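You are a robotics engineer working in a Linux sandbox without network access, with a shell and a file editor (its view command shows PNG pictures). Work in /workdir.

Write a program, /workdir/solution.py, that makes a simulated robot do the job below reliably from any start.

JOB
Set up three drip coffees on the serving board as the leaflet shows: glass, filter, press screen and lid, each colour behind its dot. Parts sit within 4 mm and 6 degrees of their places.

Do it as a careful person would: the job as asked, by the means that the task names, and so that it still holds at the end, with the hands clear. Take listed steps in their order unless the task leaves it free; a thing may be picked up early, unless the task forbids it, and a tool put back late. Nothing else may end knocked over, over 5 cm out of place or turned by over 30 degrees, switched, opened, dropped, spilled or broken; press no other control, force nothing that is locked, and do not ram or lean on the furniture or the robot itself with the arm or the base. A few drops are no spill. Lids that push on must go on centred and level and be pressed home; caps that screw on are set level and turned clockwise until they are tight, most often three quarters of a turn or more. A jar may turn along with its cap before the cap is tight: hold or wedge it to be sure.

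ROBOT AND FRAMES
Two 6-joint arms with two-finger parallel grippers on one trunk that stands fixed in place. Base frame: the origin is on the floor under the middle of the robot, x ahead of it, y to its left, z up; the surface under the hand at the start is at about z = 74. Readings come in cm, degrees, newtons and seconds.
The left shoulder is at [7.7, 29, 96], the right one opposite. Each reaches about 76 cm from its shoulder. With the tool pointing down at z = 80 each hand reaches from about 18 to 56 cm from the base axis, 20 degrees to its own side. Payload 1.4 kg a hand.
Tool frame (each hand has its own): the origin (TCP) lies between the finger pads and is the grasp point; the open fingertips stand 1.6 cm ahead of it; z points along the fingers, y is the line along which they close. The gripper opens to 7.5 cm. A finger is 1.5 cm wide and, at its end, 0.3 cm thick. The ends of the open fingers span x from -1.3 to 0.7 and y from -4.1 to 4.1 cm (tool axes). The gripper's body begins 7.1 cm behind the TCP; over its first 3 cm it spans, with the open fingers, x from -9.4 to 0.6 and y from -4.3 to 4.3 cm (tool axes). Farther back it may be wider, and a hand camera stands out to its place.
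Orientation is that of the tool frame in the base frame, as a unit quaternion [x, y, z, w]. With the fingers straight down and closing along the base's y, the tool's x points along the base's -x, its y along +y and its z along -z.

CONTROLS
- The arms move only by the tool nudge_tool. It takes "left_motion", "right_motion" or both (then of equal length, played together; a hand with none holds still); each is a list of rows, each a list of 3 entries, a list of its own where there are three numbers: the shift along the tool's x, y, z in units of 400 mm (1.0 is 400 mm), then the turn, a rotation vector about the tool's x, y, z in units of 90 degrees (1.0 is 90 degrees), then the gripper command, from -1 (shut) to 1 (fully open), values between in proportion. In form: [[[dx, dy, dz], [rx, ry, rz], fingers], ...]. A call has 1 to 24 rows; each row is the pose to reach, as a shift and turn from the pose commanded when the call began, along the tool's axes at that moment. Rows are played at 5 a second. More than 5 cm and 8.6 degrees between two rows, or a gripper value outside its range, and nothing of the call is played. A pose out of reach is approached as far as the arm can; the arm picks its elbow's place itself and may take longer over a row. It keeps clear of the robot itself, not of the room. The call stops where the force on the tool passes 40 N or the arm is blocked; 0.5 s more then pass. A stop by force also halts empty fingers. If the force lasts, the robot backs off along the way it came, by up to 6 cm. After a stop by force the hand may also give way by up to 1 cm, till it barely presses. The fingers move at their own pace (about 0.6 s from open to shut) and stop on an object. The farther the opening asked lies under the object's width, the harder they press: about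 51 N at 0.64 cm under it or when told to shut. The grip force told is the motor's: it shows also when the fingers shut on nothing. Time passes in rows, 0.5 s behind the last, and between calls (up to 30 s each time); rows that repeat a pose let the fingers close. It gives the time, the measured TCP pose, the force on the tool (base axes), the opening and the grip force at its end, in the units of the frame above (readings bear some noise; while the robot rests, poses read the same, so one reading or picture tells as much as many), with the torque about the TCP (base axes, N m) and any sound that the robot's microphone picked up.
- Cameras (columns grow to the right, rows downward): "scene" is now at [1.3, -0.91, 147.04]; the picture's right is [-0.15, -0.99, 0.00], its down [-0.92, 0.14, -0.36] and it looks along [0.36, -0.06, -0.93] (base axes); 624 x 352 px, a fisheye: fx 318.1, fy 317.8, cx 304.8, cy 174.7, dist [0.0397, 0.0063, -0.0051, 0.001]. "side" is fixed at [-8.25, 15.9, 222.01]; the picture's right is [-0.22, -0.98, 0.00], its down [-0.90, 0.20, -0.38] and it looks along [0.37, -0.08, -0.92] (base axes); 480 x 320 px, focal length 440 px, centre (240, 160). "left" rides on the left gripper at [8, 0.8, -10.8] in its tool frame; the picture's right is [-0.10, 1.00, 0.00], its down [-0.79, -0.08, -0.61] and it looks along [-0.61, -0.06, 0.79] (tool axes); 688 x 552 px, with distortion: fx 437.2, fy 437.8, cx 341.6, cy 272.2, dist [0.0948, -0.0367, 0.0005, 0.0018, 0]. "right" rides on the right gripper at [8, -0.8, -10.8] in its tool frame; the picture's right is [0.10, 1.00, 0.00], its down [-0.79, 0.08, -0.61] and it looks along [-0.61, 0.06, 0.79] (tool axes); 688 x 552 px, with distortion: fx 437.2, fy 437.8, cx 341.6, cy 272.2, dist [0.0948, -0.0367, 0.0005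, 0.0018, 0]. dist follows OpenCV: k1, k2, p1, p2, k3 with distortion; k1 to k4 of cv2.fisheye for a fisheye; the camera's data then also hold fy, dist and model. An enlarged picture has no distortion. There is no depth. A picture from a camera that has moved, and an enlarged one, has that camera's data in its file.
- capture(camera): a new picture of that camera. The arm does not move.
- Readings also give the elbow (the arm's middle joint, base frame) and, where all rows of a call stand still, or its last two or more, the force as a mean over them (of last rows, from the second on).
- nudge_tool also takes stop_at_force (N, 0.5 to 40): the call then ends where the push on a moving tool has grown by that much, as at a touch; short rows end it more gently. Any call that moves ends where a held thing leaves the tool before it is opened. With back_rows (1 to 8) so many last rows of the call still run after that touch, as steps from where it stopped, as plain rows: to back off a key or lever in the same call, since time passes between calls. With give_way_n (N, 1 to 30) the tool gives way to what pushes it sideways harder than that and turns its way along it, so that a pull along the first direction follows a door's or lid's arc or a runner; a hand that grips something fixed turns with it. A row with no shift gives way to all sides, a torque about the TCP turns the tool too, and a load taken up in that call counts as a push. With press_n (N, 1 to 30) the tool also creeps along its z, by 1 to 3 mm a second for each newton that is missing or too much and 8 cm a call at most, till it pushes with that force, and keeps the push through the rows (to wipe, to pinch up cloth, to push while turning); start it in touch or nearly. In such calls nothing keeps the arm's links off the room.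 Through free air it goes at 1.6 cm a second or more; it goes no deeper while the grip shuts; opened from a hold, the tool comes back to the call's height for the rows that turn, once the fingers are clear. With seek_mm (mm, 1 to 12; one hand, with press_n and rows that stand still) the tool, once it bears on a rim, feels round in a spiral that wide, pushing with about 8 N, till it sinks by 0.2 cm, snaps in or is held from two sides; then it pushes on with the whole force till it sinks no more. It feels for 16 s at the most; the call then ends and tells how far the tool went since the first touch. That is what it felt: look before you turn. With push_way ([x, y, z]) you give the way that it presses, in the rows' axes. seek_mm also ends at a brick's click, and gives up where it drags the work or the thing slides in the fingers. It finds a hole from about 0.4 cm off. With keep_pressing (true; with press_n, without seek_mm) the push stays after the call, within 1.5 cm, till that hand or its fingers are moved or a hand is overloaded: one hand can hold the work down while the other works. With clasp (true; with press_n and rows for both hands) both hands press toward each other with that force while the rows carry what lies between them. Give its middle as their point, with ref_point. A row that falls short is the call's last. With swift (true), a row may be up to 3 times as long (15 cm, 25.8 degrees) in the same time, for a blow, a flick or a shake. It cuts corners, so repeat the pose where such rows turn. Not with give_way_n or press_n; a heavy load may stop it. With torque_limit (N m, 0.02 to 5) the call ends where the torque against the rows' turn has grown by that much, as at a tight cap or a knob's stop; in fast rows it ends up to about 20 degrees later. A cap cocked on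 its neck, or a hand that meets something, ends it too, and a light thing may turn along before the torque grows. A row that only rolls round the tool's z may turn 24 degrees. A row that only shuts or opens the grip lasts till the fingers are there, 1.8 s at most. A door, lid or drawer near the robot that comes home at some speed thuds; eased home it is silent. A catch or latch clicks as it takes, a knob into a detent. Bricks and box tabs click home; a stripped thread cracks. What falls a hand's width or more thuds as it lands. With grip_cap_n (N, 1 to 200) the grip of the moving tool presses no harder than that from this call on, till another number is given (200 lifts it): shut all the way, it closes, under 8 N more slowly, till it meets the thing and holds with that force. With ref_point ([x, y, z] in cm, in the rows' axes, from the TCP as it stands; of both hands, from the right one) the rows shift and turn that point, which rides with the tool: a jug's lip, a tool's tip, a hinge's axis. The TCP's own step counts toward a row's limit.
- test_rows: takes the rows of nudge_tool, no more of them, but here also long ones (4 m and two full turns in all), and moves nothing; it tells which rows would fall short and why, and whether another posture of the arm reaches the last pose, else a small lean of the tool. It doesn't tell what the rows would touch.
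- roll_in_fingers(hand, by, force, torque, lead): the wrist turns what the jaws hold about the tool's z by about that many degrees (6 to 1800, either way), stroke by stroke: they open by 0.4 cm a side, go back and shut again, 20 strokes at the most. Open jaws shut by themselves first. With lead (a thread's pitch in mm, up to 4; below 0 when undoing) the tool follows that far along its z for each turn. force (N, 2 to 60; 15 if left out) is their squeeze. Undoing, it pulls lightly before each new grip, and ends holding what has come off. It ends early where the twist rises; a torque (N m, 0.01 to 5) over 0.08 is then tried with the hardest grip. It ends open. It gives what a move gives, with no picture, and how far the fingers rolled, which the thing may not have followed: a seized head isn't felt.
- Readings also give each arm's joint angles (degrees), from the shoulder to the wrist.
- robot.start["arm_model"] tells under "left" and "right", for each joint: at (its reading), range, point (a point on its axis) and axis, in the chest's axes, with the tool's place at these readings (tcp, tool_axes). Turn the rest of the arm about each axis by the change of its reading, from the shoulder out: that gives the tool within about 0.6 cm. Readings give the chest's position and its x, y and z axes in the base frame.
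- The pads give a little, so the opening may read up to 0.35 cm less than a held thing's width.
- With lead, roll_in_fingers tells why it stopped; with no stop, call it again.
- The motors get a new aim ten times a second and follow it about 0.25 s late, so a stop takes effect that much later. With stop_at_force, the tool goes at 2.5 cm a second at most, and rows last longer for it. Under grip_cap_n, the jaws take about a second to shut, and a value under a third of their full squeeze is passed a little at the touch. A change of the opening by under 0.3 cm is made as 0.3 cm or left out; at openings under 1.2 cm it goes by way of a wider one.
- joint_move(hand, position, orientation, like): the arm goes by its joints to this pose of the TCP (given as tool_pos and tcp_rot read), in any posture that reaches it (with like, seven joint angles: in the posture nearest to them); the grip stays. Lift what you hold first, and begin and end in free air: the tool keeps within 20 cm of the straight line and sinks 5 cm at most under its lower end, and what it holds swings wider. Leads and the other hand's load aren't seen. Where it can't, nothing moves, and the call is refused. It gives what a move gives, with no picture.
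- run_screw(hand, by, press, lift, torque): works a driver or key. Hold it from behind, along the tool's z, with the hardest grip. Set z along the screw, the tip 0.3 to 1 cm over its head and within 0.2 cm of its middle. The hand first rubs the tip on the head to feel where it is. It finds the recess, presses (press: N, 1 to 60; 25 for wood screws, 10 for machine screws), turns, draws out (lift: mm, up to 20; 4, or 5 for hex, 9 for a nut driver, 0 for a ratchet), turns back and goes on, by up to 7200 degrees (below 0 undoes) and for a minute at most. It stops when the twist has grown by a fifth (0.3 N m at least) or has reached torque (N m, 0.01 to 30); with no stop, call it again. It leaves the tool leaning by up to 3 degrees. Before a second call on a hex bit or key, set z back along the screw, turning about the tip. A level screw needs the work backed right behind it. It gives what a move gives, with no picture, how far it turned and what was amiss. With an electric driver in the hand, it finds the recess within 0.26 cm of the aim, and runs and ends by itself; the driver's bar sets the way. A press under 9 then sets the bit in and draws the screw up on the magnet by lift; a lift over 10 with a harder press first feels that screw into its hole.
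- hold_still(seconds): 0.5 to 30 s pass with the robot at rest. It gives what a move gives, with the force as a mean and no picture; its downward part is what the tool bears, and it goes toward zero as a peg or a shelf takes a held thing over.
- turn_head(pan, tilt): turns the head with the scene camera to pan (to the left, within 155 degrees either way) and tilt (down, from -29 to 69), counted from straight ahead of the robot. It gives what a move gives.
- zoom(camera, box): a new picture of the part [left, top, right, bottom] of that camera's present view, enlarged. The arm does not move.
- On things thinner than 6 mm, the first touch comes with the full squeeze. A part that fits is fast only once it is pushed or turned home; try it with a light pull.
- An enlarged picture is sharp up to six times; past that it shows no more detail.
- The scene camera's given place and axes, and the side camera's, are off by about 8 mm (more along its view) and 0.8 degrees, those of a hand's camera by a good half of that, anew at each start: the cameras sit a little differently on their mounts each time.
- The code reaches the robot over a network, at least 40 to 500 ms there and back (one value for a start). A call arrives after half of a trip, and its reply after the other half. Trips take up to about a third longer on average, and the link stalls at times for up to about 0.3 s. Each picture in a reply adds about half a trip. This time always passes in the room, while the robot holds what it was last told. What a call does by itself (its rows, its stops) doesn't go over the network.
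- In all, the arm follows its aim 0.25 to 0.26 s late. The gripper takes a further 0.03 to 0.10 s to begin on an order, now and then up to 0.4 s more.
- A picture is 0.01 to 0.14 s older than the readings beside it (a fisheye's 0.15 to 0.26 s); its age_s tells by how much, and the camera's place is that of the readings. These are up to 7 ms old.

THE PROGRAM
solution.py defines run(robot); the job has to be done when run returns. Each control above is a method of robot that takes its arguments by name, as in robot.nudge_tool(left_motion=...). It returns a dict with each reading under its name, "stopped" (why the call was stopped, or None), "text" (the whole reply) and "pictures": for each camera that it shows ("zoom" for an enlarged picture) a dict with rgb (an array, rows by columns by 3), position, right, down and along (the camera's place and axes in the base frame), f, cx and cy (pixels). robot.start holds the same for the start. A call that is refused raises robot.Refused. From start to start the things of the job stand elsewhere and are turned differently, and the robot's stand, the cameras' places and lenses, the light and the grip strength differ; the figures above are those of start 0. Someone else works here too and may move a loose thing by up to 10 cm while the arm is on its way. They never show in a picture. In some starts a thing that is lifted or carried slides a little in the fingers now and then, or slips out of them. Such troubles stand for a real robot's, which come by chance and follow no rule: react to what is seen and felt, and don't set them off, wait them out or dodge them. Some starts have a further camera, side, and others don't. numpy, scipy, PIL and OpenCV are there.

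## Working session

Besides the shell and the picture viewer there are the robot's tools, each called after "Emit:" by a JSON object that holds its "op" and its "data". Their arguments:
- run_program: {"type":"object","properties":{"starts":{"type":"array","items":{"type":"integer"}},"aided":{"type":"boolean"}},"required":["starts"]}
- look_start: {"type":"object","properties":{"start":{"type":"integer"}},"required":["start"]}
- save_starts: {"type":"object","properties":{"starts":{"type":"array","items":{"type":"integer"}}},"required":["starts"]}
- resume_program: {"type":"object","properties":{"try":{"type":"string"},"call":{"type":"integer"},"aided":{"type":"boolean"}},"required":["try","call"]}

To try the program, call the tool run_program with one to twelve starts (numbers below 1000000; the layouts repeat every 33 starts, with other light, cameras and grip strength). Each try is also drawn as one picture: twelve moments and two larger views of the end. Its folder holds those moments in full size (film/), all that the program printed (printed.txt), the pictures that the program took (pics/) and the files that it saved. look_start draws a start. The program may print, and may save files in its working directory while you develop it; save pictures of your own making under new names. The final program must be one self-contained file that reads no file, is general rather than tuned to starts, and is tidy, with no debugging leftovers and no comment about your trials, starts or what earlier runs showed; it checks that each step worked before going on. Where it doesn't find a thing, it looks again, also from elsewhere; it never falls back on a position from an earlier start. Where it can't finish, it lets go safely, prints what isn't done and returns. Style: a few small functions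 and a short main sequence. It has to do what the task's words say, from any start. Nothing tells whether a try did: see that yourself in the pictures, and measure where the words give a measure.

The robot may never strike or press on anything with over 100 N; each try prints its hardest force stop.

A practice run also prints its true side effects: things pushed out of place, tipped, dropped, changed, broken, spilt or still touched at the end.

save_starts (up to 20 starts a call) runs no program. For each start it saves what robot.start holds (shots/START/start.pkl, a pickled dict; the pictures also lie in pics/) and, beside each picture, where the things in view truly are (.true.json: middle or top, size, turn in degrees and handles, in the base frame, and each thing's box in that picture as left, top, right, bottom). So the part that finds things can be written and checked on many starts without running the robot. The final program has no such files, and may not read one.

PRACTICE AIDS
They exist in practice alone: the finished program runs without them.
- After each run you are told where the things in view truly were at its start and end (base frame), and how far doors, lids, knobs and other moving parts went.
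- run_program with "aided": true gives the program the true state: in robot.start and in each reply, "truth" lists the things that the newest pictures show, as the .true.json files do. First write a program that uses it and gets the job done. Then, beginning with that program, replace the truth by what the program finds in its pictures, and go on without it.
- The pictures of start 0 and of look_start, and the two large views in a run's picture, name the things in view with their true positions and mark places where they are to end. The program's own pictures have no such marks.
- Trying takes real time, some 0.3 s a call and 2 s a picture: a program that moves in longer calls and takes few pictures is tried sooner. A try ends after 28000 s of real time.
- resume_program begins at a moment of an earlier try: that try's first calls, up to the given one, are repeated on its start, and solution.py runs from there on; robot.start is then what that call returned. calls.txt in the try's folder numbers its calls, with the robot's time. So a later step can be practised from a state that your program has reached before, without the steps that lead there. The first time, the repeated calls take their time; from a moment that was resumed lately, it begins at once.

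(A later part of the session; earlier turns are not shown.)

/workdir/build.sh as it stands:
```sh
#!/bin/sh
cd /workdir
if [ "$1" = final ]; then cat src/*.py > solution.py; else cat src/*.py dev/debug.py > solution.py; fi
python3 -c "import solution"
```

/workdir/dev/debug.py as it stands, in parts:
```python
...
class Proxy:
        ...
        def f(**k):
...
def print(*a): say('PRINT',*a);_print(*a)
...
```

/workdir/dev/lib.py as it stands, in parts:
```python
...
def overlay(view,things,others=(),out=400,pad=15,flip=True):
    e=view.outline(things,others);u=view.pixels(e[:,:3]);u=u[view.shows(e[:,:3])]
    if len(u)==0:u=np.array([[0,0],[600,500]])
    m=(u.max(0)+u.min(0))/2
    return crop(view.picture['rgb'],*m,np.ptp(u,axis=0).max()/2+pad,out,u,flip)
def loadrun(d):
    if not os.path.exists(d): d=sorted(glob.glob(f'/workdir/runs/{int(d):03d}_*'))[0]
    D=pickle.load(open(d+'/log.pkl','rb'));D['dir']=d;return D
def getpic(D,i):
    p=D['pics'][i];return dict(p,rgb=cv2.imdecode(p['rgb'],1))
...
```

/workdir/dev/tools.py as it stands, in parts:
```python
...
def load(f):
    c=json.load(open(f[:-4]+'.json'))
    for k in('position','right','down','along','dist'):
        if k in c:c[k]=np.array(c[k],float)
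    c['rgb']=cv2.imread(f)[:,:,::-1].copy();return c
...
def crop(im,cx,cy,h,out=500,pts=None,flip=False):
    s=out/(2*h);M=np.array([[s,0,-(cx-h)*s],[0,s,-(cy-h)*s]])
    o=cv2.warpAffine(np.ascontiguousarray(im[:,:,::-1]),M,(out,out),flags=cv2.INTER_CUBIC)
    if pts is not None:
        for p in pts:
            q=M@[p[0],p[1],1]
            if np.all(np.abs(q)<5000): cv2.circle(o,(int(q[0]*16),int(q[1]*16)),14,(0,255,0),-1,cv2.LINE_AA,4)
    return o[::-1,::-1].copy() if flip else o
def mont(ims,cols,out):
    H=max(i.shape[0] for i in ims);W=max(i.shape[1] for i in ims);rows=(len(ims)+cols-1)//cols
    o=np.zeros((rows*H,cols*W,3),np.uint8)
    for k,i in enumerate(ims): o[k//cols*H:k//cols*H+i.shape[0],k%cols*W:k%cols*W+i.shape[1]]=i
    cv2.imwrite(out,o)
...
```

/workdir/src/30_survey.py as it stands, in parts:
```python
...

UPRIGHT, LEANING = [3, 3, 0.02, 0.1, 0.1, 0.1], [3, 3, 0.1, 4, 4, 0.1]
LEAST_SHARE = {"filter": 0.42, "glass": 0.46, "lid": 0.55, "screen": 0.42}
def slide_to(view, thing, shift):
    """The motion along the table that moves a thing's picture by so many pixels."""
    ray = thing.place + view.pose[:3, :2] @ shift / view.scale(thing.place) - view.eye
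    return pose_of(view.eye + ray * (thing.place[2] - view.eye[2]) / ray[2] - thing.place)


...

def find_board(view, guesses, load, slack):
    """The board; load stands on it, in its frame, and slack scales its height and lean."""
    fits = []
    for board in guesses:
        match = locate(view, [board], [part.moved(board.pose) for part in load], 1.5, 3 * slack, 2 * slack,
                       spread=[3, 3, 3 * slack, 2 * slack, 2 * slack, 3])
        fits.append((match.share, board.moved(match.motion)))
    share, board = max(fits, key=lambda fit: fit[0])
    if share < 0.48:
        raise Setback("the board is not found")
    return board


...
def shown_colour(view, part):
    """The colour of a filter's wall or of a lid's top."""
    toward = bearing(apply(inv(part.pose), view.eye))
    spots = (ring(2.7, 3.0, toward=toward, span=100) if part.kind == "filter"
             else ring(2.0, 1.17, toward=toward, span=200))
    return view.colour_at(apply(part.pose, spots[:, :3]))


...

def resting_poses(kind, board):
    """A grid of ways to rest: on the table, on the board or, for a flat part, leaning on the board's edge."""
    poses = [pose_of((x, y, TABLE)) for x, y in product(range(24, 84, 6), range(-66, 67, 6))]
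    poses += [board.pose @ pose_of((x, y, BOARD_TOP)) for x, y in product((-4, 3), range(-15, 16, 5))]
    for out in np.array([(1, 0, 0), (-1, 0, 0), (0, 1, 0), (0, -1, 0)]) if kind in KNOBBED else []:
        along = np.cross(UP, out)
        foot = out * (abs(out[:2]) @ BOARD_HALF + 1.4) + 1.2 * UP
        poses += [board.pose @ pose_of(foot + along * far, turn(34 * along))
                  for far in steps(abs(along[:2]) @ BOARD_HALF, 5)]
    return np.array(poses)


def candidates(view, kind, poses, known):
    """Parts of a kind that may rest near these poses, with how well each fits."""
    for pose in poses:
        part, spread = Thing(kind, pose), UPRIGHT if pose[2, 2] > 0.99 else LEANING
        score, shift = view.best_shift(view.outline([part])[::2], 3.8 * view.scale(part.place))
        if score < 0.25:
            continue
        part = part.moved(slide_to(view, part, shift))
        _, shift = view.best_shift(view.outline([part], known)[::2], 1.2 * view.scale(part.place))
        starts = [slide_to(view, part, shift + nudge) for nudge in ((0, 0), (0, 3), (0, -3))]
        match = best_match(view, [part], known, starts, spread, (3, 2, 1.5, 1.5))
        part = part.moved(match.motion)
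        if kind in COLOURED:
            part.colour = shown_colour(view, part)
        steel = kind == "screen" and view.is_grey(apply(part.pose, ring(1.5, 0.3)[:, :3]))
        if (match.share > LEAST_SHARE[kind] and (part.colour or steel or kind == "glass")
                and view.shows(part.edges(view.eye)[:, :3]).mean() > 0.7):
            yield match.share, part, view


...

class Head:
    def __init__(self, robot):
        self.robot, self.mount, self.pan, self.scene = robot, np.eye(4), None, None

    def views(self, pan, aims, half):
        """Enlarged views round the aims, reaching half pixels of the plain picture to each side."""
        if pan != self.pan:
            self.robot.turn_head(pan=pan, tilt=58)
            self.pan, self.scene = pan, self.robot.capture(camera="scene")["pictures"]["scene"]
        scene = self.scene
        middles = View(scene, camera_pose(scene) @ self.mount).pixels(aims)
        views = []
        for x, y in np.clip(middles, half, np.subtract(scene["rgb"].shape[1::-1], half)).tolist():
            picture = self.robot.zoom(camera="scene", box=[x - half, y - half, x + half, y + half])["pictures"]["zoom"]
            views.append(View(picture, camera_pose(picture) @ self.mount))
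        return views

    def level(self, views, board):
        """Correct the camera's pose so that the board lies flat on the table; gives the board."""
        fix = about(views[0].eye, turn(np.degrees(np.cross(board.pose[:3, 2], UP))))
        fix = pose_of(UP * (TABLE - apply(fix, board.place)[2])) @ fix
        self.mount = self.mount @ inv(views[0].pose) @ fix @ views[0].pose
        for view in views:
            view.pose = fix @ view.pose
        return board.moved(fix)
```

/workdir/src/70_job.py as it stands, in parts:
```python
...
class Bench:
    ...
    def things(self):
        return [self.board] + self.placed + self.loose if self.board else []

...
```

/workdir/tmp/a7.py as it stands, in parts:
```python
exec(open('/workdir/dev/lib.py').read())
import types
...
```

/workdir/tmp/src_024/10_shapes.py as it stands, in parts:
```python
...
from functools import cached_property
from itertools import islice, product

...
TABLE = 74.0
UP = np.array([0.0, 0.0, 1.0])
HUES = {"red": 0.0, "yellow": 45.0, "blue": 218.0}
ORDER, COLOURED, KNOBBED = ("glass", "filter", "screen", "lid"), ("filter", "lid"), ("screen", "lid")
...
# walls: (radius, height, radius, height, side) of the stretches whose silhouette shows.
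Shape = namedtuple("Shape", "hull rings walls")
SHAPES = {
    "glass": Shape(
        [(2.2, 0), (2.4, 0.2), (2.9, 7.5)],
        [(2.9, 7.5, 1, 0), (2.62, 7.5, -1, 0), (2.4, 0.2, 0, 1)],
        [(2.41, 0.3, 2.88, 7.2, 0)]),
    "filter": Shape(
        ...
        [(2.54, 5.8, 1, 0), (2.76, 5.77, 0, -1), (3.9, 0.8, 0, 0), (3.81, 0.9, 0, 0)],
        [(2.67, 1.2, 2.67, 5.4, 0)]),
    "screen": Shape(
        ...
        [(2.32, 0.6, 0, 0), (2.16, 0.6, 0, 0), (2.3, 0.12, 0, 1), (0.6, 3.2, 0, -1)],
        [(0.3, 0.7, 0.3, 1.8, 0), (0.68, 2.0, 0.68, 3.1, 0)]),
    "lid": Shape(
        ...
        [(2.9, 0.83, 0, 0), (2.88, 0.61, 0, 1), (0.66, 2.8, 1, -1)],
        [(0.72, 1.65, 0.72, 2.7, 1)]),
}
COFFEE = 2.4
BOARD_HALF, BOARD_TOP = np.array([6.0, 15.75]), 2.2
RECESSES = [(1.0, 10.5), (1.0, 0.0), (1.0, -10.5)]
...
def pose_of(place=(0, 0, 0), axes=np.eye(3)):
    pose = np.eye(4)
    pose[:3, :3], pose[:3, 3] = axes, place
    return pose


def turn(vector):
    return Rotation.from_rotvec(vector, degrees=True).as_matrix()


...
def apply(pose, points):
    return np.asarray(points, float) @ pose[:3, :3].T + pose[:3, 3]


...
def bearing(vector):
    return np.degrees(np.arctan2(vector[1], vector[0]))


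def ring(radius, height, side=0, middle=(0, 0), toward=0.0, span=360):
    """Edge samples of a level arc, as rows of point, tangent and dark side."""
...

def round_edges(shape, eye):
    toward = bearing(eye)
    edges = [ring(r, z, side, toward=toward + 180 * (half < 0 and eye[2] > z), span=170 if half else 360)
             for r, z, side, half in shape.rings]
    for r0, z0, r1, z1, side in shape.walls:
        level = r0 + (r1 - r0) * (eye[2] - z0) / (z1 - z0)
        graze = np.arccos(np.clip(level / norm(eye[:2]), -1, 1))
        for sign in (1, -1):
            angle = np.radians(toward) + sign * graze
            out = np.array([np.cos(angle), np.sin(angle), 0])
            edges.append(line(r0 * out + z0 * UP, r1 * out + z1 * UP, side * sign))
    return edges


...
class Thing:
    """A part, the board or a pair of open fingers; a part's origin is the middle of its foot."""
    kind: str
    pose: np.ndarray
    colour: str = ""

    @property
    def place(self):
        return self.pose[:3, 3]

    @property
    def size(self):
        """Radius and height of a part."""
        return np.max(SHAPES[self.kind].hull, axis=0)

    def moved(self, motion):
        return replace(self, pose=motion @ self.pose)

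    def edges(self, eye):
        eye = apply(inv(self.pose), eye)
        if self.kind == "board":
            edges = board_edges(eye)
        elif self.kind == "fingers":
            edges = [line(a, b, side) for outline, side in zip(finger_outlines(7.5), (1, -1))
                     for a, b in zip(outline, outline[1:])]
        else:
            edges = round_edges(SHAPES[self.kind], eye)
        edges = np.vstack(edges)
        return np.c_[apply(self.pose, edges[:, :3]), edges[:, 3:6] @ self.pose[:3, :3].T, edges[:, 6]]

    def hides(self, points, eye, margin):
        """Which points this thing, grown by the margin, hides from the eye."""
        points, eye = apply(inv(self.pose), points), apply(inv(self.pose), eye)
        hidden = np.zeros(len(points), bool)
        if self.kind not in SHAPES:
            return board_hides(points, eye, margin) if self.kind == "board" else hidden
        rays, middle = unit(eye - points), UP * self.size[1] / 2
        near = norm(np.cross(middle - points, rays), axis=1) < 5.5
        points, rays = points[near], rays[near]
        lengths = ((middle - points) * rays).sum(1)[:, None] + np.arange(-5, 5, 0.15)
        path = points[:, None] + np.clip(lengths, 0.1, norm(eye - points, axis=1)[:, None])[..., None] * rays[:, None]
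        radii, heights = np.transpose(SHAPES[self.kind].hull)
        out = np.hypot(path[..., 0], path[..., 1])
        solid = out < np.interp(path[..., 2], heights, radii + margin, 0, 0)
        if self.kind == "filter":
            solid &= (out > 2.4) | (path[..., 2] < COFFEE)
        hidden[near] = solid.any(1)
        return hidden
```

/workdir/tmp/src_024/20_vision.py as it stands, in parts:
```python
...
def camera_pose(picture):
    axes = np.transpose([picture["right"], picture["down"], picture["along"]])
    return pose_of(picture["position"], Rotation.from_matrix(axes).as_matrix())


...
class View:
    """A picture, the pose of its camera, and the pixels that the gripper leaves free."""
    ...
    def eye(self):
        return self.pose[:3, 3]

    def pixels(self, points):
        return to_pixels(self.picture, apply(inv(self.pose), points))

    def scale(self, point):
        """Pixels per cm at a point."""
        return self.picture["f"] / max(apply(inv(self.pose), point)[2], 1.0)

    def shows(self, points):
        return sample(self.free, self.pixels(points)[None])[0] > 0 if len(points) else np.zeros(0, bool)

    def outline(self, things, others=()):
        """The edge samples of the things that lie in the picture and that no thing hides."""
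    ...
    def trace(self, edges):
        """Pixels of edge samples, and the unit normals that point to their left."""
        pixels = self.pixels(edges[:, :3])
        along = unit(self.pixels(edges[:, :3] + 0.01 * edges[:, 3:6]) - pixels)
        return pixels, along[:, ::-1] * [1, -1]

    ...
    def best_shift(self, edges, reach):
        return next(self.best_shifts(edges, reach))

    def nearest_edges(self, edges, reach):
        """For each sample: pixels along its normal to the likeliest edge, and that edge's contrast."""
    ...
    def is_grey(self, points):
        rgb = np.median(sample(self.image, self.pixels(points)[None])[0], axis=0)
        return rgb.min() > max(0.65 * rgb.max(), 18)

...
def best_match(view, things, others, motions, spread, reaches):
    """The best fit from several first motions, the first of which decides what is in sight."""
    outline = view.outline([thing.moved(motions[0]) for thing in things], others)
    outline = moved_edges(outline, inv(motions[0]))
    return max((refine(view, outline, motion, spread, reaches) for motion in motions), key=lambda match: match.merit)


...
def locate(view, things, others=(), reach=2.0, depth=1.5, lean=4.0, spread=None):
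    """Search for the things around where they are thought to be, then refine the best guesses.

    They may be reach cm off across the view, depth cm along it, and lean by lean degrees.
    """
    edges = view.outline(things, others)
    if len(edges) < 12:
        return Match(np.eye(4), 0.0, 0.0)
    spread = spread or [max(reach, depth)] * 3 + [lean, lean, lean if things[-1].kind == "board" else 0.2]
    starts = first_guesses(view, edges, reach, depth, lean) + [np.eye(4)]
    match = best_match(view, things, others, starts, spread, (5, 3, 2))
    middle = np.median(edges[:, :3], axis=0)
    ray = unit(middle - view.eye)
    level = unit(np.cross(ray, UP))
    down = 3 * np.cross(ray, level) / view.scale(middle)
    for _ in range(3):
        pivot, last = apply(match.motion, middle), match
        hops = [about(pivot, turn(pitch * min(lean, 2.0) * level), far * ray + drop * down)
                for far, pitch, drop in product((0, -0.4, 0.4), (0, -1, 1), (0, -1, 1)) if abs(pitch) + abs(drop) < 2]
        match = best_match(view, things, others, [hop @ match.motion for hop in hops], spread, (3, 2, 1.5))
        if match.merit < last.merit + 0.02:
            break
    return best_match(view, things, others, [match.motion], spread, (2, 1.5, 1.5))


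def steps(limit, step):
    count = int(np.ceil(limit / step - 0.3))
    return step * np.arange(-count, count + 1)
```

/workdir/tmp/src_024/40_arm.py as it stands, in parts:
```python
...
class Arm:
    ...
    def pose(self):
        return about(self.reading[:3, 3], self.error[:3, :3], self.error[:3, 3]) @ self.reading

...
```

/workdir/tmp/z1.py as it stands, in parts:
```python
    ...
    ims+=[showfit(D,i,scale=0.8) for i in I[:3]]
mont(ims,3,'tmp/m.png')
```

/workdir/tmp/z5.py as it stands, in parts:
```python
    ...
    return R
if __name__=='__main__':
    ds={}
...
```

```bash
cd /workdir; ./build.sh; python3 - <<'E'
import pickle,numpy as np
s=pickle.load(open('shots/0/start.pkl','rb'))
m=s['arm_model']['left']
print(m if not isinstance(m,dict) else {k:v for k,v in m.items() if k!='joints'})
for j in (m['joints'] if isinstance(m,dict) and 'joints' in m else []): print(j)
E
ls dev; grep -n "def " dev/tools.py dev/plansim.py; grep -n -B1 "PRINT DROP" runs/025_start{2,3,4,6,9,10,11,0,7}/out.txt | grep -v PRINT | cut -c1-60
```

```text
{'at': [29.51, 13.18, 0.0, 94.15, 72.4, 90.16, 29.43], 'range': [[-148.0, 173.0], [-88.0, 118.0], [0.0, 0.0], [2.0, 175.0], [-88.0, 88.0], [2.0, 178.0], [-118.0, 118.0]], 'point': [[6.0, 30.0, -4.09], [7.74, 29.01, 0.0], [7.74, 29.01, 0.0], [12.98, 26.05, 25.7], [34.89, 13.65, 24.13], [38.36, 11.69, 16.75], [34.94, 13.63, 13.2]], 'axis': [[0.0, 0.0, -1.0], [0.4925, 0.8703, 0.0], [0.0, 0.0, 0.0], [0.4925, 0.8703, 0.0], [0.4925, 0.8703, 0.0], [0.8703, -0.4925, 0.0045], [-0.0053, -0.0002, 1.0]], 'slides': [False, False, False, False, False, False, False], 'tcp': [30.61, 13.64, 0.08], 'tool_axes': [[-1.0, 0.0013, -0.0053], [0.0013, 1.0, 0.0002], [0.0053, 0.0002, -1.0]]}
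base.py
bench.py
debug.py
drop.py
drop2.py
e1.py
e2.py
e3.py
e4.py
geo.py
lib.py
plansim.py
shapefit.py
show.py
tools.py
dev/tools.py:4:def load(f):
dev/tools.py:9:def axes(c):
dev/tools.py:12:def projc(c,X):
dev/tools.py:21:def proj(c,P): return projc(c,(np.asarray(P,float)-c['position'])@axes(c))
dev/tools.py:22:def circle(r,z,c=(0,0),n=90):
dev/tools.py:25:def crop(im,cx,cy,h,out=500,pts=None,flip=False):
dev/tools.py:33:def mont(ims,cols,out):
dev/tools.py:38:def loadlog(d):
dev/plansim.py:5:def one(s):
runs/025_start2/out.txt-45- 19 t42 l rows 4 [35.5  26.04 90.
--
runs/025_start2/out.txt-89- 32 t77 l rows 4 [36.25 23.21 89.
--
runs/025_start3/out.txt-47- 21 t44 r rows 6 [39.29  5.49 85.
--
runs/025_start4/out.txt-46- 20 t43 r rows 7 [37.89  7.9  85.
--
runs/025_start4/out.txt-93- 36 t81 r rows 5 [40.31  3.42 85.
--
runs/025_start6/out.txt-49- 23 t50 r rows 6 [40.38  0.97 85.
--
runs/025_start6/out.txt-95- 38 t90 r rows 6 [37.8  10.38 90.
--
runs/025_start6/out.txt-140- 54 t128 l rows 6 [39.95  5.49 9
--
runs/025_start9/out.txt-48- 22 t42 r rows 4 [37.17  8.04 85.
--
runs/025_start10/out.txt-47- 21 t47 r rows 5 [42.93  5.22 85
--
runs/025_start11/out.txt-46- 20 t38 l rows 6 [45.18 25.22 91
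--
runs/025_start11/out.txt-90- 33 t68 l rows 3 [57.49 17.04 85
--
runs/025_start11/out.txt-134- 48 t101 l rows 7 [53.13  7.37 
--
runs/025_start0/out.txt-180- 85 t145 l rows 6 [56.43 39.12 8
--
runs/025_start0/out.txt-224- 98 t173 l rows 4 [53.26 40.21 8
--
runs/025_start0/out.txt-268-113 t202 l rows 7 [52.2  30.72 8
--
runs/025_start7/out.txt-191- 90 t161 l rows 7 [56.29 34.89 8
--
runs/025_start7/out.txt-235-103 t190 l rows 5 [52.24 30.76 8
--
runs/025_start7/out.txt-279-118 t220 l rows 7 [52.19 23.51 8
```

```bash
cd /workdir; cat > tmp/b1.py <<'E'
exec(open('/workdir/dev/lib.py').read())
C={'025_start2':(29.1,30.4,76.6),'025_start3':(31.9,2.6,76.6),'025_start4':(31.2,11,76.6),'025_start6':(39.5,-2.7,76.6),'025_start9':(32.6,5.9,76.6),'025_start10':(35.3,15.4,76.6),'025_start11':(59.6,2.1,76.6),'024_start5':(42.9,44.9,76.6),
'025_start0':(58.6,38.2,77.3),'025_start7':(43,22,77.3),'024_start15':(38.3,15.2,75.4),'024_start17':(50,-14.2,75.4),'024_start30':(48.8,-24.8,75.4),'024_start31':(49.8,-44.5,75.4),'024_start27':(46.1,-12.1,76.7)}
if __name__=='__main__':
  ims=[]
  for d,c in C.items():
    D=loadrun('runs/'+d);f=[f for f in D['fits'] if f['who']=='find_board'][-1]
    p0=getpic(D,f['pic']);fix=f['pose']@inv(camera_pose(p0))
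    vs=[View(getpic(D,f['pic']+k),fix@camera_pose(D['pics'][f['pic']+k])) for k in range(3)]
    v=min(vs,key=lambda v:abs(v.pixels(np.array(c))/v.free.shape[::-1]-.5).max())
    u=v.pixels(np.array(c));im=crop(v.picture['rgb'],*u,9*v.scale(np.array(c)),320,u[None],False);cv2.putText(im,d,(3,14),0,0.5,(0,0,255),1);ims.append(im)
  mont(ims,5,'tmp/m.png')
E
python3 tmp/b1.py
```

```text
(no output)
```

View /workdir/tmp/m.png

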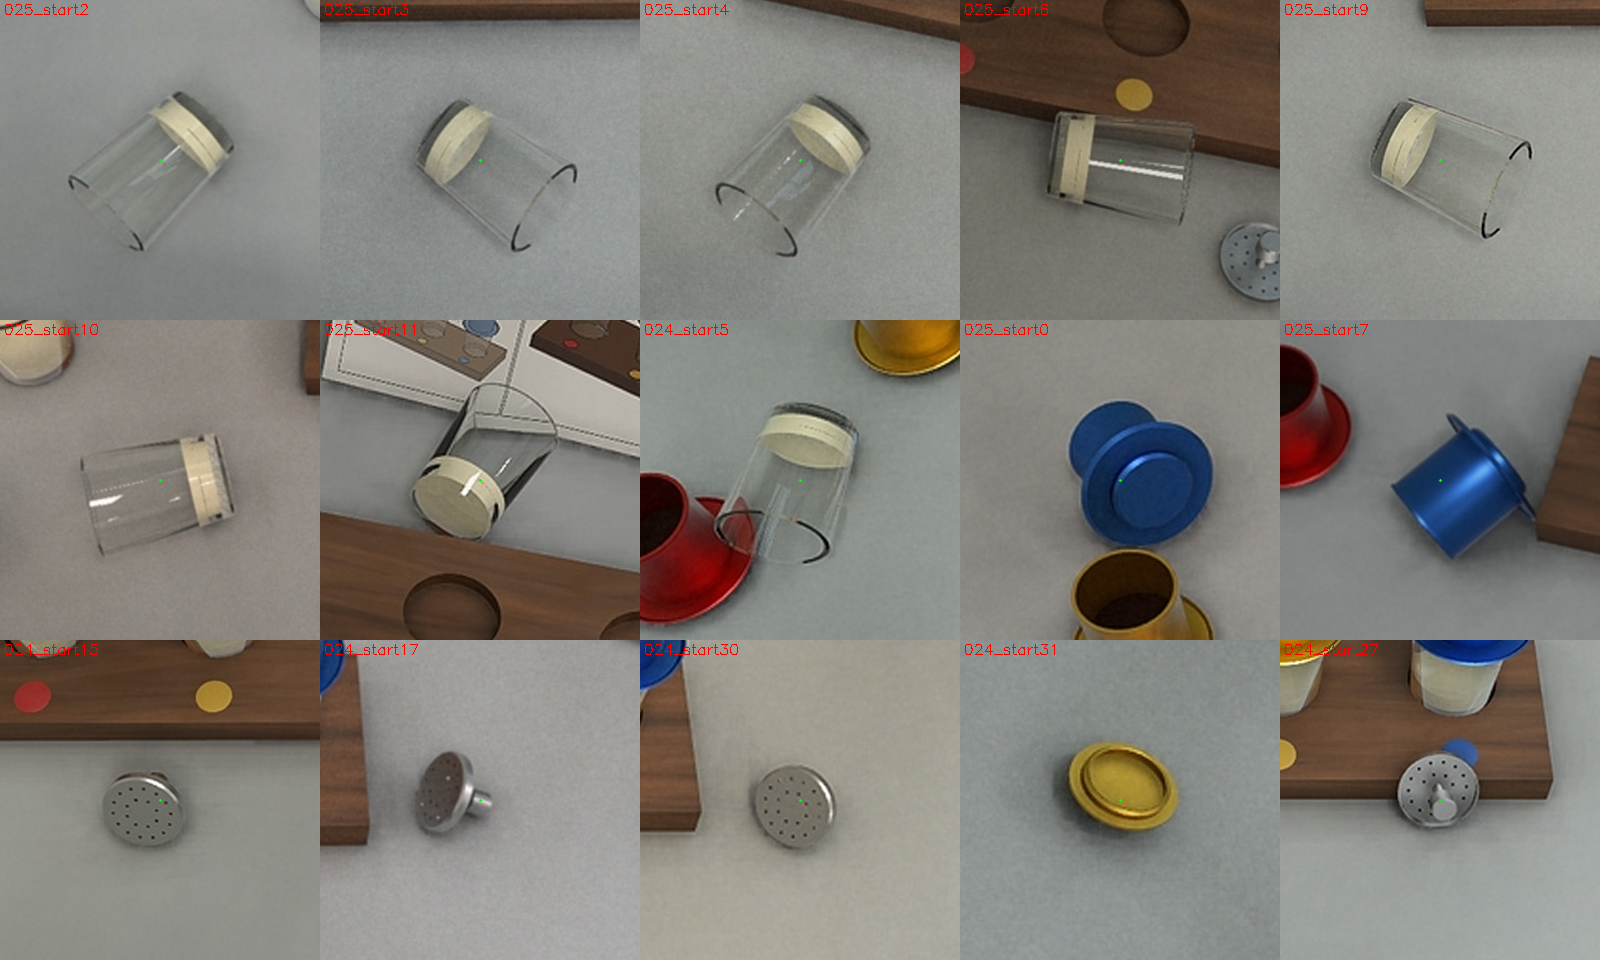

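```bash
cd /workdir; rm -rf tmp/src_025; cp -r src tmp/src_025; python3 - <<'E'
def sub(p,a,b):
    s=open(p).read();assert s.count(a)==1,(p,a,s.count(a));open(p,'w').write(s.replace(a,b))
p='src/10_shapes.py'
sub(p,'''COFFEE = 2.4
''','''FALLEN_LEANS = {"glass": [86], "filter": [103], "screen": [123], "lid": [139, 180]}
COFFEE = 2.4
''')
sub(p,'''    edges = [ring(r, z, side, toward=toward + 180 * (half < 0 and eye[2] > z), span=170 if half else 360)
             for r, z, side, half in shape.rings]
''','''    edges = [ring(r, z, side, toward=toward + 180 * (half < 0), span=170 if half else 360) if eye[2] > z
             else ring(r, z, -side, toward=toward, span=170 if half < 0 else 360) for r, z, side, half in shape.rings]
''')
sub(p,'''    def moved(self, motion):
        return replace(self, pose=motion @ self.pose)
''','''    @property
    def middle(self):
        return apply(self.pose, self.size[1] / 2 * UP)

    @property
    def lowest(self):
        """Height of a part's lowest point."""
        return self.place[2] + (SHAPES[self.kind].hull @ np.array([-norm(self.pose[2, :2]), self.pose[2, 2]])).min()

    @property
    def lean(self):
        return np.degrees(np.arctan2(norm(self.pose[:2, 2]), self.pose[2, 2]))

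    @property
    def fallen(self):
        return self.lean > 72

    def moved(self, motion):
        return replace(self, pose=motion @ self.pose)
''')
p='src/20_vision.py'
sub(p,'''    spread = spread or [max(reach, depth)] * 3 + [lean, lean, lean if things[-1].kind == "board" else 0.2]
''','''    yaw = lean if things[-1].kind == "board" or things[-1].lean > 15 else 0.2
    spread = spread or [max(reach, depth)] * 3 + [lean, lean, yaw]
''')
p='src/30_survey.py';s=open(p).read()
old=s[s.index('def resting_poses'):s.index('class Head')]
new='''def resting(kind, spot, ground, lean, heading):
    """A part with its middle over a spot, leaning toward a heading."""
    part = Thing(kind, pose_of(axes=turn(heading * UP) @ turn((0, lean, 0))))
    return part.moved(pose_of(np.r_[spot[:2] - part.middle[:2], ground - part.lowest]))


def resting_places(kind, board, fallen):
    """A grid of places with the ways in which a part may rest there: upright, on the board's edge or fallen."""
    spots = [np.array([x, y, TABLE]) for x, y in product(range(24, 84, 6), range(-66, 67, 6))]
    spots += [apply(board.pose, (x, y, BOARD_TOP)) for x, y in product((-4, 3), range(-15, 16, 5))]
    ways = list(product(FALLEN_LEANS[kind], range(0, 360, 10))) if fallen else [(0, 0)]
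    places = [[resting(kind, spot, spot[2], *way) for way in ways] for spot in spots]
    for out in np.array([(1, 0, 0), (-1, 0, 0), (0, 1, 0), (0, -1, 0)]) if kind in KNOBBED and not fallen else []:
        along, heading = np.cross(UP, out), bearing(board.pose[:3, :3] @ out)
        for far in steps(abs(along[:2]) @ BOARD_HALF, 5):
            spot = apply(board.pose, out * (abs(out[:2]) @ BOARD_HALF + 2) + along * far)
            places += [[resting(kind, spot, TABLE, lean, heading)] for lean in (32, 44, 56)]
    return places


def candidates(view, places, known):
    """Parts that may rest near these places, with how well each fits."""
    for ways in places:
        overlays = [(*view.best_shift(view.outline([part])[::2], 3.8 * view.scale(part.place)), part) for part in ways]
        score, shift, part = max(overlays, key=lambda overlay: overlay[0])
        if score < 0.25:
            continue
        part = part.moved(slide_to(view, part, shift))
        _, shift = view.best_shift(view.outline([part], known)[::2], 1.2 * view.scale(part.place))
        starts = [slide_to(view, part, shift + nudge) for nudge in ((0, 0), (0, 3), (0, -3))]
        spread = FALLEN if part.fallen else LEANING if part.lean > 15 else UPRIGHT
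        match = best_match(view, [part], known, starts, spread, (3, 2, 1.5, 1.5))
        part = part.moved(match.motion)
        if part.kind in COLOURED:
            part.colour = shown_colour(view, part)
        steel = part.kind == "screen" and view.is_grey(apply(part.pose, ring(1.5, 0.3)[:, :3]))
        if (match.share > LEAST_SHARE[part.kind] and (part.colour or steel or part.kind == "glass")
                and view.shows(part.edges(view.eye)[:, :3]).mean() > 0.7):
            yield match.share, part, view


def stands_free(part, things, margin):
    """Whether a part keeps a margin from the things; a raised or leaning part has to rest on the board."""
    def keeps_off(thing):
        if thing.kind != "board":
            return norm((thing.middle - part.middle)[:2]) - thing.size[0] > part.size[0] + margin
        past_edge = (abs(apply(inv(thing.pose), part.middle)[:2]) - BOARD_HALF).max()
        if part.lowest > TABLE + BOARD_TOP / 2:
            return past_edge < 0
        return 0.8 < past_edge < 3.6 if part.lean > 15 and not part.fallen else past_edge > part.size[0] + margin

    return all(map(keeps_off, things))


def find_parts(views, wanted, known, fallen=False):
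    """Those of the wanted (kind, colour) pairs that the views show beside the known things, the board first."""
    wanted, found = list(wanted), []
    for kind in [kind for kind in LEAST_SHARE if kind in dict(wanted)]:
        places, options = resting_places(kind, known[0], fallen), []
        spots = [ways[0].middle for ways in places]
        off_centre = [abs(view.pixels(spots) / view.free.shape[::-1] - 0.5).max(1) for view in views]
        for k, view in enumerate(views):
            options += candidates(view, compress(places, (np.argmin(off_centre, 0) == k) & (off_centre[k] < 0.5)), known)
        for _, part, view in sorted(options, key=lambda option: -option[0]):
            if ((kind, part.colour) in wanted and stands_free(part, known + found, -1.2)
                    and len(view.outline([part], known + found)) > 0.5 * len(view.outline([part]))):
                wanted.remove((kind, part.colour))
                found.append(part)
    return found


'''
open(p,'w').write(s.replace(old,new))
sub(p,'UPRIGHT, LEANING = [3, 3, 0.02, 0.1, 0.1, 0.1], [3, 3, 0.1, 4, 4, 0.1]','UPRIGHT, LEANING, FALLEN = [3, 3, 0.02, 0.1, 0.1, 0.1], [3, 3, 0.1, 4, 4, 0.1], [3, 3, 0.05, 0.5, 0.5, 8]')
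sub('src/10_shapes.py','from itertools import islice, product','from itertools import compress, islice, product')
E
cat > tmp/b2.py <<'E'
import time
exec(open('/workdir/tmp/b1.py').read().split("if __name__")[0])
from multiprocessing import Pool
KIND={76.6:'glass',77.3:'filter',75.4:'screen',76.7:'screen'}
def one(d):
    c=np.array(C[d]);kind='lid' if d=='024_start31' else KIND[c[2]]
    D=loadrun('runs/'+d);F=[f for f in D['fits'] if f['who']=='find_board'][-4:];f=max(F,key=lambda f:f['match'][1])
    board=Thing(*f['things'][0]).moved(f['match'][0]);known=[board]+[Thing(*t) for t in f['others']]
    p0=getpic(D,f['pic']);fix=f['pose']@inv(camera_pose(p0))
    vs=[View(getpic(D,f['pic']+k),fix@camera_pose(D['pics'][f['pic']+k])) for k in range(3)]
    allw=[(k,col if k in COLOURED else '') for k in ORDER for col in HUES]
    for t in known[1:]: allw.remove((t.kind,t.colour))
    t0=time.time();up=find_parts(vs,allw,known);t1=time.time()
    for t in up: allw.remove((t.kind,t.colour))
    seen=[];g=globals();_c=g['candidates']
    def cand(*a):
        r=list(_c(*a));seen.extend(r);return r
    g['candidates']=cand
    k2=known+[t for t in up if norm(t.middle-c)>3]
    fl=find_parts(vs,[(kind,col if kind in COLOURED else '') for col in HUES],k2,True);t2=time.time();g['candidates']=_c
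    sh={id(p):s for s,p,v in seen}
    print(d,kind,'missing',allw,'near upright',[(t.kind,round(t.lean)) for t in up if norm(t.middle-c)<3],'t %.0f %.0f'%(t1-t0,t2-t1),[(round(sh[id(t)],2),t.colour,(t.middle-c).round(1).tolist(),round(t.lean),round(bearing(t.pose[:3,2]))) for t in fl],flush=True)
    v=min(vs,key=lambda v:abs(v.pixels(c)/v.free.shape[::-1]-.5).max())
    near=[t for t in fl+up if norm(t.middle-c)<3][:1]
    u=v.pixels(c);e=v.pixels(v.outline(near,k2)[:,:3]) if near else u[None]
    im=crop(v.picture['rgb'],*u,7*v.scale(c),320,e,False);cv2.putText(im,d,(3,14),0,0.5,(0,0,255),1);return im
cv2.setNumThreads(1)
with Pool(2) as P: mont(P.map(one,[d for d in C if len(sys.argv)<2 or d in sys.argv],1),5,'tmp/m.png')
E
timeout 570 python3 tmp/b2.py
```

```text
025_start2 glass missing [('glass', '')] near upright [] t 8 13 [(np.float64(0.5), '', [49.2, -30.8, 0.0], 86, -86), (np.float64(0.49), '', [46.6, -16.6, 0.0], 86, 84), (np.float64(0.49), '', [50.5, -37.3, 0.0], 86, -88)]
025_start3 glass missing [('glass', '')] near upright [] t 8 13 [(np.float64(0.52), '', [37.5, -1.7, 0.0], 86, 82), (np.float64(0.47), '', [39.5, 4.5, 0.0], 86, 82), (np.float64(0.46), '', [-0.5, -0.7, 0.0], 86, -130)]
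025_start6 glass missing [('glass', '')] near upright [] t 9 13 [(np.float64(0.59), '', [-0.2, -0.0, 0.0], 86, -88)]
025_start4 glass missing [('glass', '')] near upright [] t 9 13 [(np.float64(0.53), '', [38.0, -9.0, 0.0], 86, 81), (np.float64(0.51), '', [-0.6, -0.1, 0.1], 86, 157), (np.float64(0.49), '', [40.0, -2.9, 0.0], 86, 81)]
025_start9 glass missing [('glass', '')] near upright [] t 9 14 [(np.float64(0.5), '', [38.6, -37.4, 0.0], 86, -94), (np.float64(0.5), '', [-0.2, -0.4, 0.1], 86, -117), (np.float64(0.49), '', [38.0, -31.2, 0.0], 86, -94)]
025_start10 glass missing [('glass', '')] near upright [] t 9 14 [(np.float64(0.63), '', [-0.6, 0.0, 0.0], 86, 107), (np.float64(0.51), '', [39.4, -25.4, 0.0], 86, -90), (np.float64(0.48), '', [37.4, -11.1, 0.0], 86, 82)]
025_start11 glass missing [('glass', '')] near upright [] t 10 15 [(np.float64(0.61), '', [10.6, -27.4, 0.0], 86, -104), (np.float64(0.58), '', [1.0, 0.1, 0.0], 86, -19), (np.float64(0.53), '', [23.1, -27.5, 0.0], 86, 78)]
024_start5 glass missing [('glass', '')] near upright [] t 9 15 [(np.float64(0.54), '', [40.2, -59.0, 0.0], 86, -92), (np.float64(0.5), '', [39.2, -52.3, 0.0], 86, -90), (np.float64(0.48), '', [37.4, -37.9, 0.0], 86, 80)]
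025_start7 filter missing [('filter', 'blue')] near upright [] t 7 19 [(np.float64(0.47), 'blue', [-0.2, -1.5, 0.0], 103, 142)]
025_start0 filter missing [('filter', 'blue')] near upright [] t 7 19 [(np.float64(0.83), 'blue', [1.0, -0.4, 0.0], 103, 46)]
024_start15 screen missing [('screen', '')] near upright [] t 5 13 [(np.float64(0.75), '', [33.5, 23.1, -0.0], 124, 158), (np.float64(0.69), '', [34.5, -60.0, -0.0], 123, 91), (np.float64(0.67), '', [-18.8, -64.0, -0.0], 124, 90)]
024_start17 screen missing [('screen', '')] near upright [] t 5 13 [(np.float64(0.66), '', [-8.7, -35.6, -0.0], 124, 91), (np.float64(0.64), '', [15.5, -35.2, -0.0], 124, 91), (np.float64(0.62), '', [30.3, -35.0, -0.0], 124, 91)]
024_start30 screen missing [('screen', '')] near upright [] t 4 12 [(np.float64(0.58), '', [-3.7, 9.7, -0.0], 123, 180), (np.float64(0.58), '', [-3.6, 21.3, -0.0], 123, 180), (np.float64(0.57), '', [-3.7, 16.9, -0.0], 123, 180)]
024_start31 lid missing [] near upright [('lid', 0)] t 2 21 [(np.float64(0.7), 'yellow', [0.6, -0.0, -0.0], 180, 171)]
024_start27 screen missing [] near upright [('screen', 43)] t 4 12 [(np.float64(0.46), '', [-0.9, 21.8, -1.3], 123, 180), (np.float64(0.46), '', [18.0, -10.0, -1.3], 123, 176), (np.float64(0.45), '', [-0.8, 5.2, -1.3], 123, -180)]
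```

View /workdir/tmp/m.png

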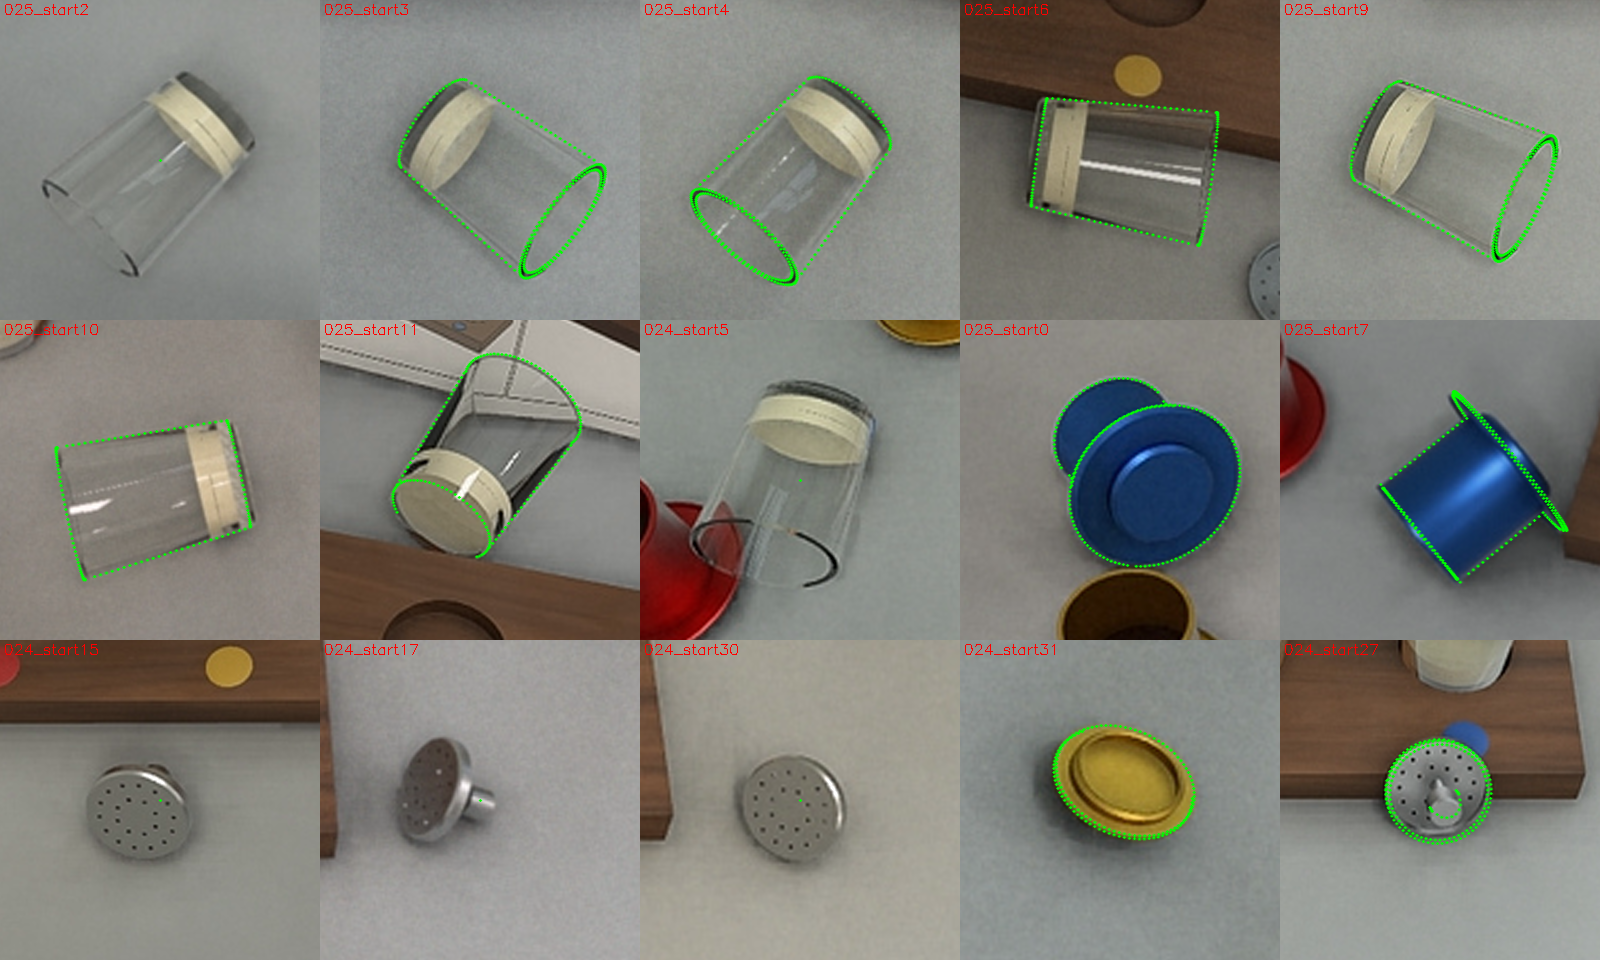

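```bash
cd /workdir; cat > tmp/b3.py <<'E'
# cache the scenes with fallen parts
exec(open('/workdir/tmp/b1.py').read().split("if __name__")[0])
KIND={76.6:'glass',77.3:'filter',75.4:'screen',76.7:'screen'}
S={}
for d in C:
    c=np.array(C[d]);kind='lid' if d=='024_start31' else KIND[c[2]]
    D=loadrun('runs/'+d);F=[f for f in D['fits'] if f['who']=='find_board'][-4:];f=max(F,key=lambda f:f['match'][1])
    board=Thing(*f['things'][0]).moved(f['match'][0]);known=[board]+[Thing(*t) for t in f['others']]
    p0=getpic(D,f['pic']);fix=f['pose']@inv(camera_pose(p0))
    vs=[View(getpic(D,f['pic']+k),fix@camera_pose(D['pics'][f['pic']+k])) for k in range(3)]
    allw=[(k,col if k in COLOURED else '') for k in ORDER for col in HUES]
    for t in known[1:]: allw.remove((t.kind,t.colour))
    up=find_parts(vs,allw,known)
    S[d]=dict(c=c,kind=kind,views=[(v.picture,v.pose) for v in vs],known=[(t.kind,t.pose,t.colour) for t in known+[t for t in up if norm(t.middle-c)>3]])
pickle.dump(S,open('tmp/fallen.pkl','wb'))
E
python3 tmp/b3.py
cat > tmp/b4.py <<'E'
exec(open('/workdir/dev/lib.py').read())
from multiprocessing import Pool
import scipy.linalg
S=pickle.load(open('tmp/fallen.pkl','rb'))
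def worst(view,e):
    off,con=view.nearest_edges(e,1.5);w=con/(con+0.05)*np.exp(-off**2);n=view.trace(e)[1]
    return scipy.linalg.eigvalsh(n.T*w@n,n.T@n)[0]
def one(d):
    s=S[d];c=s['c'];kind=s['kind'];vs=[View(*v) for v in s['views']];known=[Thing(*t) for t in s['known']]
    LEAST_SHARE[kind]=0.25
    places=[w for w in resting_places(kind,known[0],True) if 28<w[0].middle[0]<64 and abs(w[0].middle[1])<50]
    oc=[abs(v.pixels([w[0].middle for w in places])/v.free.shape[::-1]-0.5).max(1) for v in vs];opt=[]
    for k,v in enumerate(vs): opt+=candidates(v,compress(places,(np.argmin(oc,0)==k)&(oc[k]<0.5)),known)
    R=[(sh,worst(v,v.outline([p],known)),p,v) for sh,p,v in opt if stands_free(p,known,-1.2) and len(v.outline([p],known))>0.5*len(v.outline([p]))]
    T=sorted([r for r in R if norm(r[2].middle-c)<2.5],key=lambda r:-r[0]);Fa=[r for r in R if norm(r[2].middle-c)>=2.5]
    f=lambda r:f'{r[0]:.2f}/{r[1]:.2f}@{r[2].middle[0]:.0f},{r[2].middle[1]:.0f},{bearing(r[2].pose[:3,2]):.0f}'
    print(d,kind,'true',[f(r) for r in T[:3]],'false',[f(r) for r in sorted(Fa,key=lambda r:-r[0])[:2]+sorted(Fa,key=lambda r:-r[1])[:1]],flush=True)
    v=T[0][3] if T else min(vs,key=lambda v:abs(v.pixels(c)/v.free.shape[::-1]-.5).max())
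    u=v.pixels(c);e=v.pixels(v.outline([T[0][2]],known)[:,:3]) if T else u[None]
    im=crop(v.picture['rgb'],*u,7*v.scale(c),260,e,False);cv2.putText(im,d,(3,14),0,0.5,(0,0,255),1);return im
cv2.setNumThreads(1)
with Pool(2) as P: mont(P.map(one,[d for d in S if len(sys.argv)<2 or d in sys.argv],1),5,'tmp/m.png')
E
timeout 400 python3 tmp/b4.py
```

```text
025_start2 glass true ['0.37/0.36@29,31,-21', '0.34/0.28@29,30,-28'] false ['0.41/0.34@43,13,88', '0.33/0.30@47,-9,-89', '0.41/0.34@43,13,88']
025_start3 glass true ['0.46/0.44@31,2,-130', '0.33/0.32@31,2,60', '0.31/0.27@31,2,48'] false ['0.45/0.43@43,-10,-87', '0.45/0.41@43,-10,-87', '0.45/0.43@43,-10,-87']
025_start4 glass true ['0.51/0.47@31,11,157', '0.33/0.28@30,11,-29'] false ['0.47/0.42@43,-9,-87', '0.47/0.42@43,-9,-87', '0.47/0.42@43,-9,-87']
025_start6 glass true ['0.59/0.55@39,-3,-88', '0.58/0.55@39,-3,-88', '0.58/0.55@39,-3,-88'] false ['0.37/0.32@48,9,86', '0.37/0.28@48,9,85', '0.37/0.32@48,9,86']
025_start9 glass true ['0.50/0.47@32,5,-117', '0.33/0.29@32,6,65', '0.28/0.19@32,5,72'] false ['0.44/0.28@47,4,89', '0.44/0.28@47,4,89', '0.40/0.34@48,3,85']
025_start10 glass true ['0.63/0.60@35,15,107', '0.63/0.61@35,15,107', '0.59/0.60@35,15,107'] false ['0.39/0.13@60,7,108', '0.39/0.26@43,-18,-87', '0.39/0.26@43,-18,-87']
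024_start5 glass true ['0.35/0.31@43,45,2', '0.34/0.28@43,45,-12', '0.31/0.26@40,45,10'] false ['0.41/0.32@48,18,88', '0.39/0.24@48,-54,-2', '0.41/0.32@48,18,88']
025_start11 glass true ['0.58/0.50@61,2,-19', '0.54/0.40@61,2,-19', '0.31/0.18@59,3,-20'] false ['0.42/0.35@44,13,88', '0.36/0.24@51,-9,-97', '0.42/0.35@44,13,88']
025_start0 filter true ['0.83/0.80@60,38,46', '0.82/0.80@60,38,46', '0.82/0.80@60,38,46'] false []
025_start7 filter true ['0.47/0.33@43,20,142', '0.28/0.28@42,20,40'] false []
024_start17 screen true ['0.55/0.52@50,-13,-94', '0.54/0.51@50,-13,-93', '0.35/0.34@51,-13,-60'] false ['0.66/0.19@41,-50,91', '0.64/0.17@66,-49,91', '0.43/0.21@45,14,-179']
024_start15 screen true ['0.53/0.44@38,16,-11', '0.51/0.43@38,16,-3', '0.41/0.19@41,16,179'] false ['0.63/0.31@26,-48,91', '0.61/0.12@37,-48,90', '0.63/0.31@26,-48,91']
024_start30 screen true ['0.55/0.43@49,-25,-48', '0.47/0.44@49,-24,-2', '0.46/0.38@48,-25,-77'] false ['0.58/0.20@45,-15,180', '0.58/0.18@45,-3,180', '0.40/0.21@45,-15,175']
024_start31 lid true ['0.70/0.63@50,-45,171', '0.70/0.63@50,-45,-167', '0.70/0.63@50,-45,178'] false []
024_start27 screen true [] false ['0.46/0.12@45,10,180', '0.46/0.09@45,10,180', '0.46/0.15@64,-22,176']
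```

```bash
cd /workdir; cat > tmp/ed.py <<'E'
def sub(p,a,b):
    p='/workdir/src/'+p;s=open(p).read();assert s.count(a)==1,(p,a,s.count(a));open(p,'w').write(s.replace(a,b))
def block(p,a,b,new):
    p='/workdir/src/'+p;s=open(p).read();i=s.index(a);j=s.index(b,i) if b else len(s);open(p,'w').write(s[:i]+new+s[j:])
E
python3 - <<'E'
exec(open('tmp/ed.py').read())
p='10_shapes.py'
sub(p,'''Shape = namedtuple("Shape", "hull rings walls")''','''# leans: those at which it comes to rest when fallen; under: further rings that show then.
Shape = namedtuple("Shape", "hull rings walls leans under")''')
sub(p,'''        [(2.41, 0.3, 2.88, 7.2, 0)]),''','''        [(2.41, 0.3, 2.88, 7.2, 0)],
        [86], [(2.2, 0.8, 0, 1), (2.3, 2.1, 0, -1)]),''')
sub(p,'''        [(2.67, 1.2, 2.67, 5.4, 0)]),''','''        [(2.67, 1.2, 2.67, 5.4, 0)],
        [103], [(2.37, 0.25, 0, 0)]),''')
sub(p,'''        [(0.3, 0.7, 0.3, 1.8, 0), (0.68, 2.0, 0.68, 3.1, 0)]),''','''        [(0.3, 0.7, 0.3, 1.8, 0), (0.68, 2.0, 0.68, 3.1, 0)],
        [123], []),''')
sub(p,'''        [(0.72, 1.65, 0.72, 2.7, 1)]),''','''        [(0.72, 1.65, 0.72, 2.7, 1)],
        [139, 180], [(2.33, 0.2, 0, 0), (2.1, 0, 0, 0)]),''')
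sub(p,'''FALLEN_LEANS = {"glass": [86], "filter": [103], "screen": [123], "lid": [139, 180]}
COFFEE = 2.4
''','''COFFEE, MILK = 2.4, 2.1
''')
sub(p,'def round_edges(shape, eye):\n    toward = bearing(eye)\n','def round_edges(shape, eye, fallen):\n    toward = bearing(eye)\n')
sub(p,'''span=170 if half < 0 else 360) for r, z, side, half in shape.rings]''','''span=170 if half < 0 else 360)
             for r, z, side, half in shape.rings + (shape.under if fallen else [])]''')
sub(p,'round_edges(SHAPES[self.kind], eye)','round_edges(SHAPES[self.kind], eye, self.fallen)')
sub(p,'''    @property
    def fallen(self):
        return self.lean > 72

''','')
sub(p,'''    colour: str = ""
''','''    colour: str = ""
    fallen: bool = False
''')
sub(p,'''< COFFEE)
''','''< COFFEE)
        elif self.kind == "glass" and self.fallen:
            solid &= (out < 2.1) & (path[..., 2] < MILK)
''')
p='30_survey.py'
sub(p,'turn((0, lean, 0))))','turn((0, lean, 0))), fallen=lean > 80)')
sub(p,'FALLEN_LEANS[kind]','SHAPES[kind].leans')
E
cat > tmp/b5.py <<'E'
exec(open('/workdir/dev/lib.py').read())
S=pickle.load(open('tmp/fallen.pkl','rb'))
G={'025_start3':(31.4,1.9,-130),'025_start4':(30.6,10.9,157),'025_start9':(32.4,5.5,-117),'025_start10':(34.7,15.4,107),'025_start11':(60.6,2.2,-19),'025_start6':(39.3,-2.7,-88)}
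ims=[]
for d,(x,y,h) in G.items():
    s=S[d];vs=[View(*v) for v in s['views']];c=s['c'];v=min(vs,key=lambda v:abs(v.pixels(c)/v.free.shape[::-1]-.5).max())
    p=resting('glass',np.array([x,y]),74,86,h);under=SHAPES['glass'].under[:];SHAPES['glass'].under.clear()
    m=locate(v,[p],[],0.5,0,0,spread=FALLEN);p=p.moved(m.motion);SHAPES['glass'].under.extend(under)
    e=v.pixels(v.outline([p])[::2,:3]);ims.append(crop(v.picture['rgb'],*v.pixels(p.middle),5.2*v.scale(c),500,e,False))
mont(ims,3,'tmp/m.png')
E
python3 tmp/b5.py
```

```text
(no output)
```

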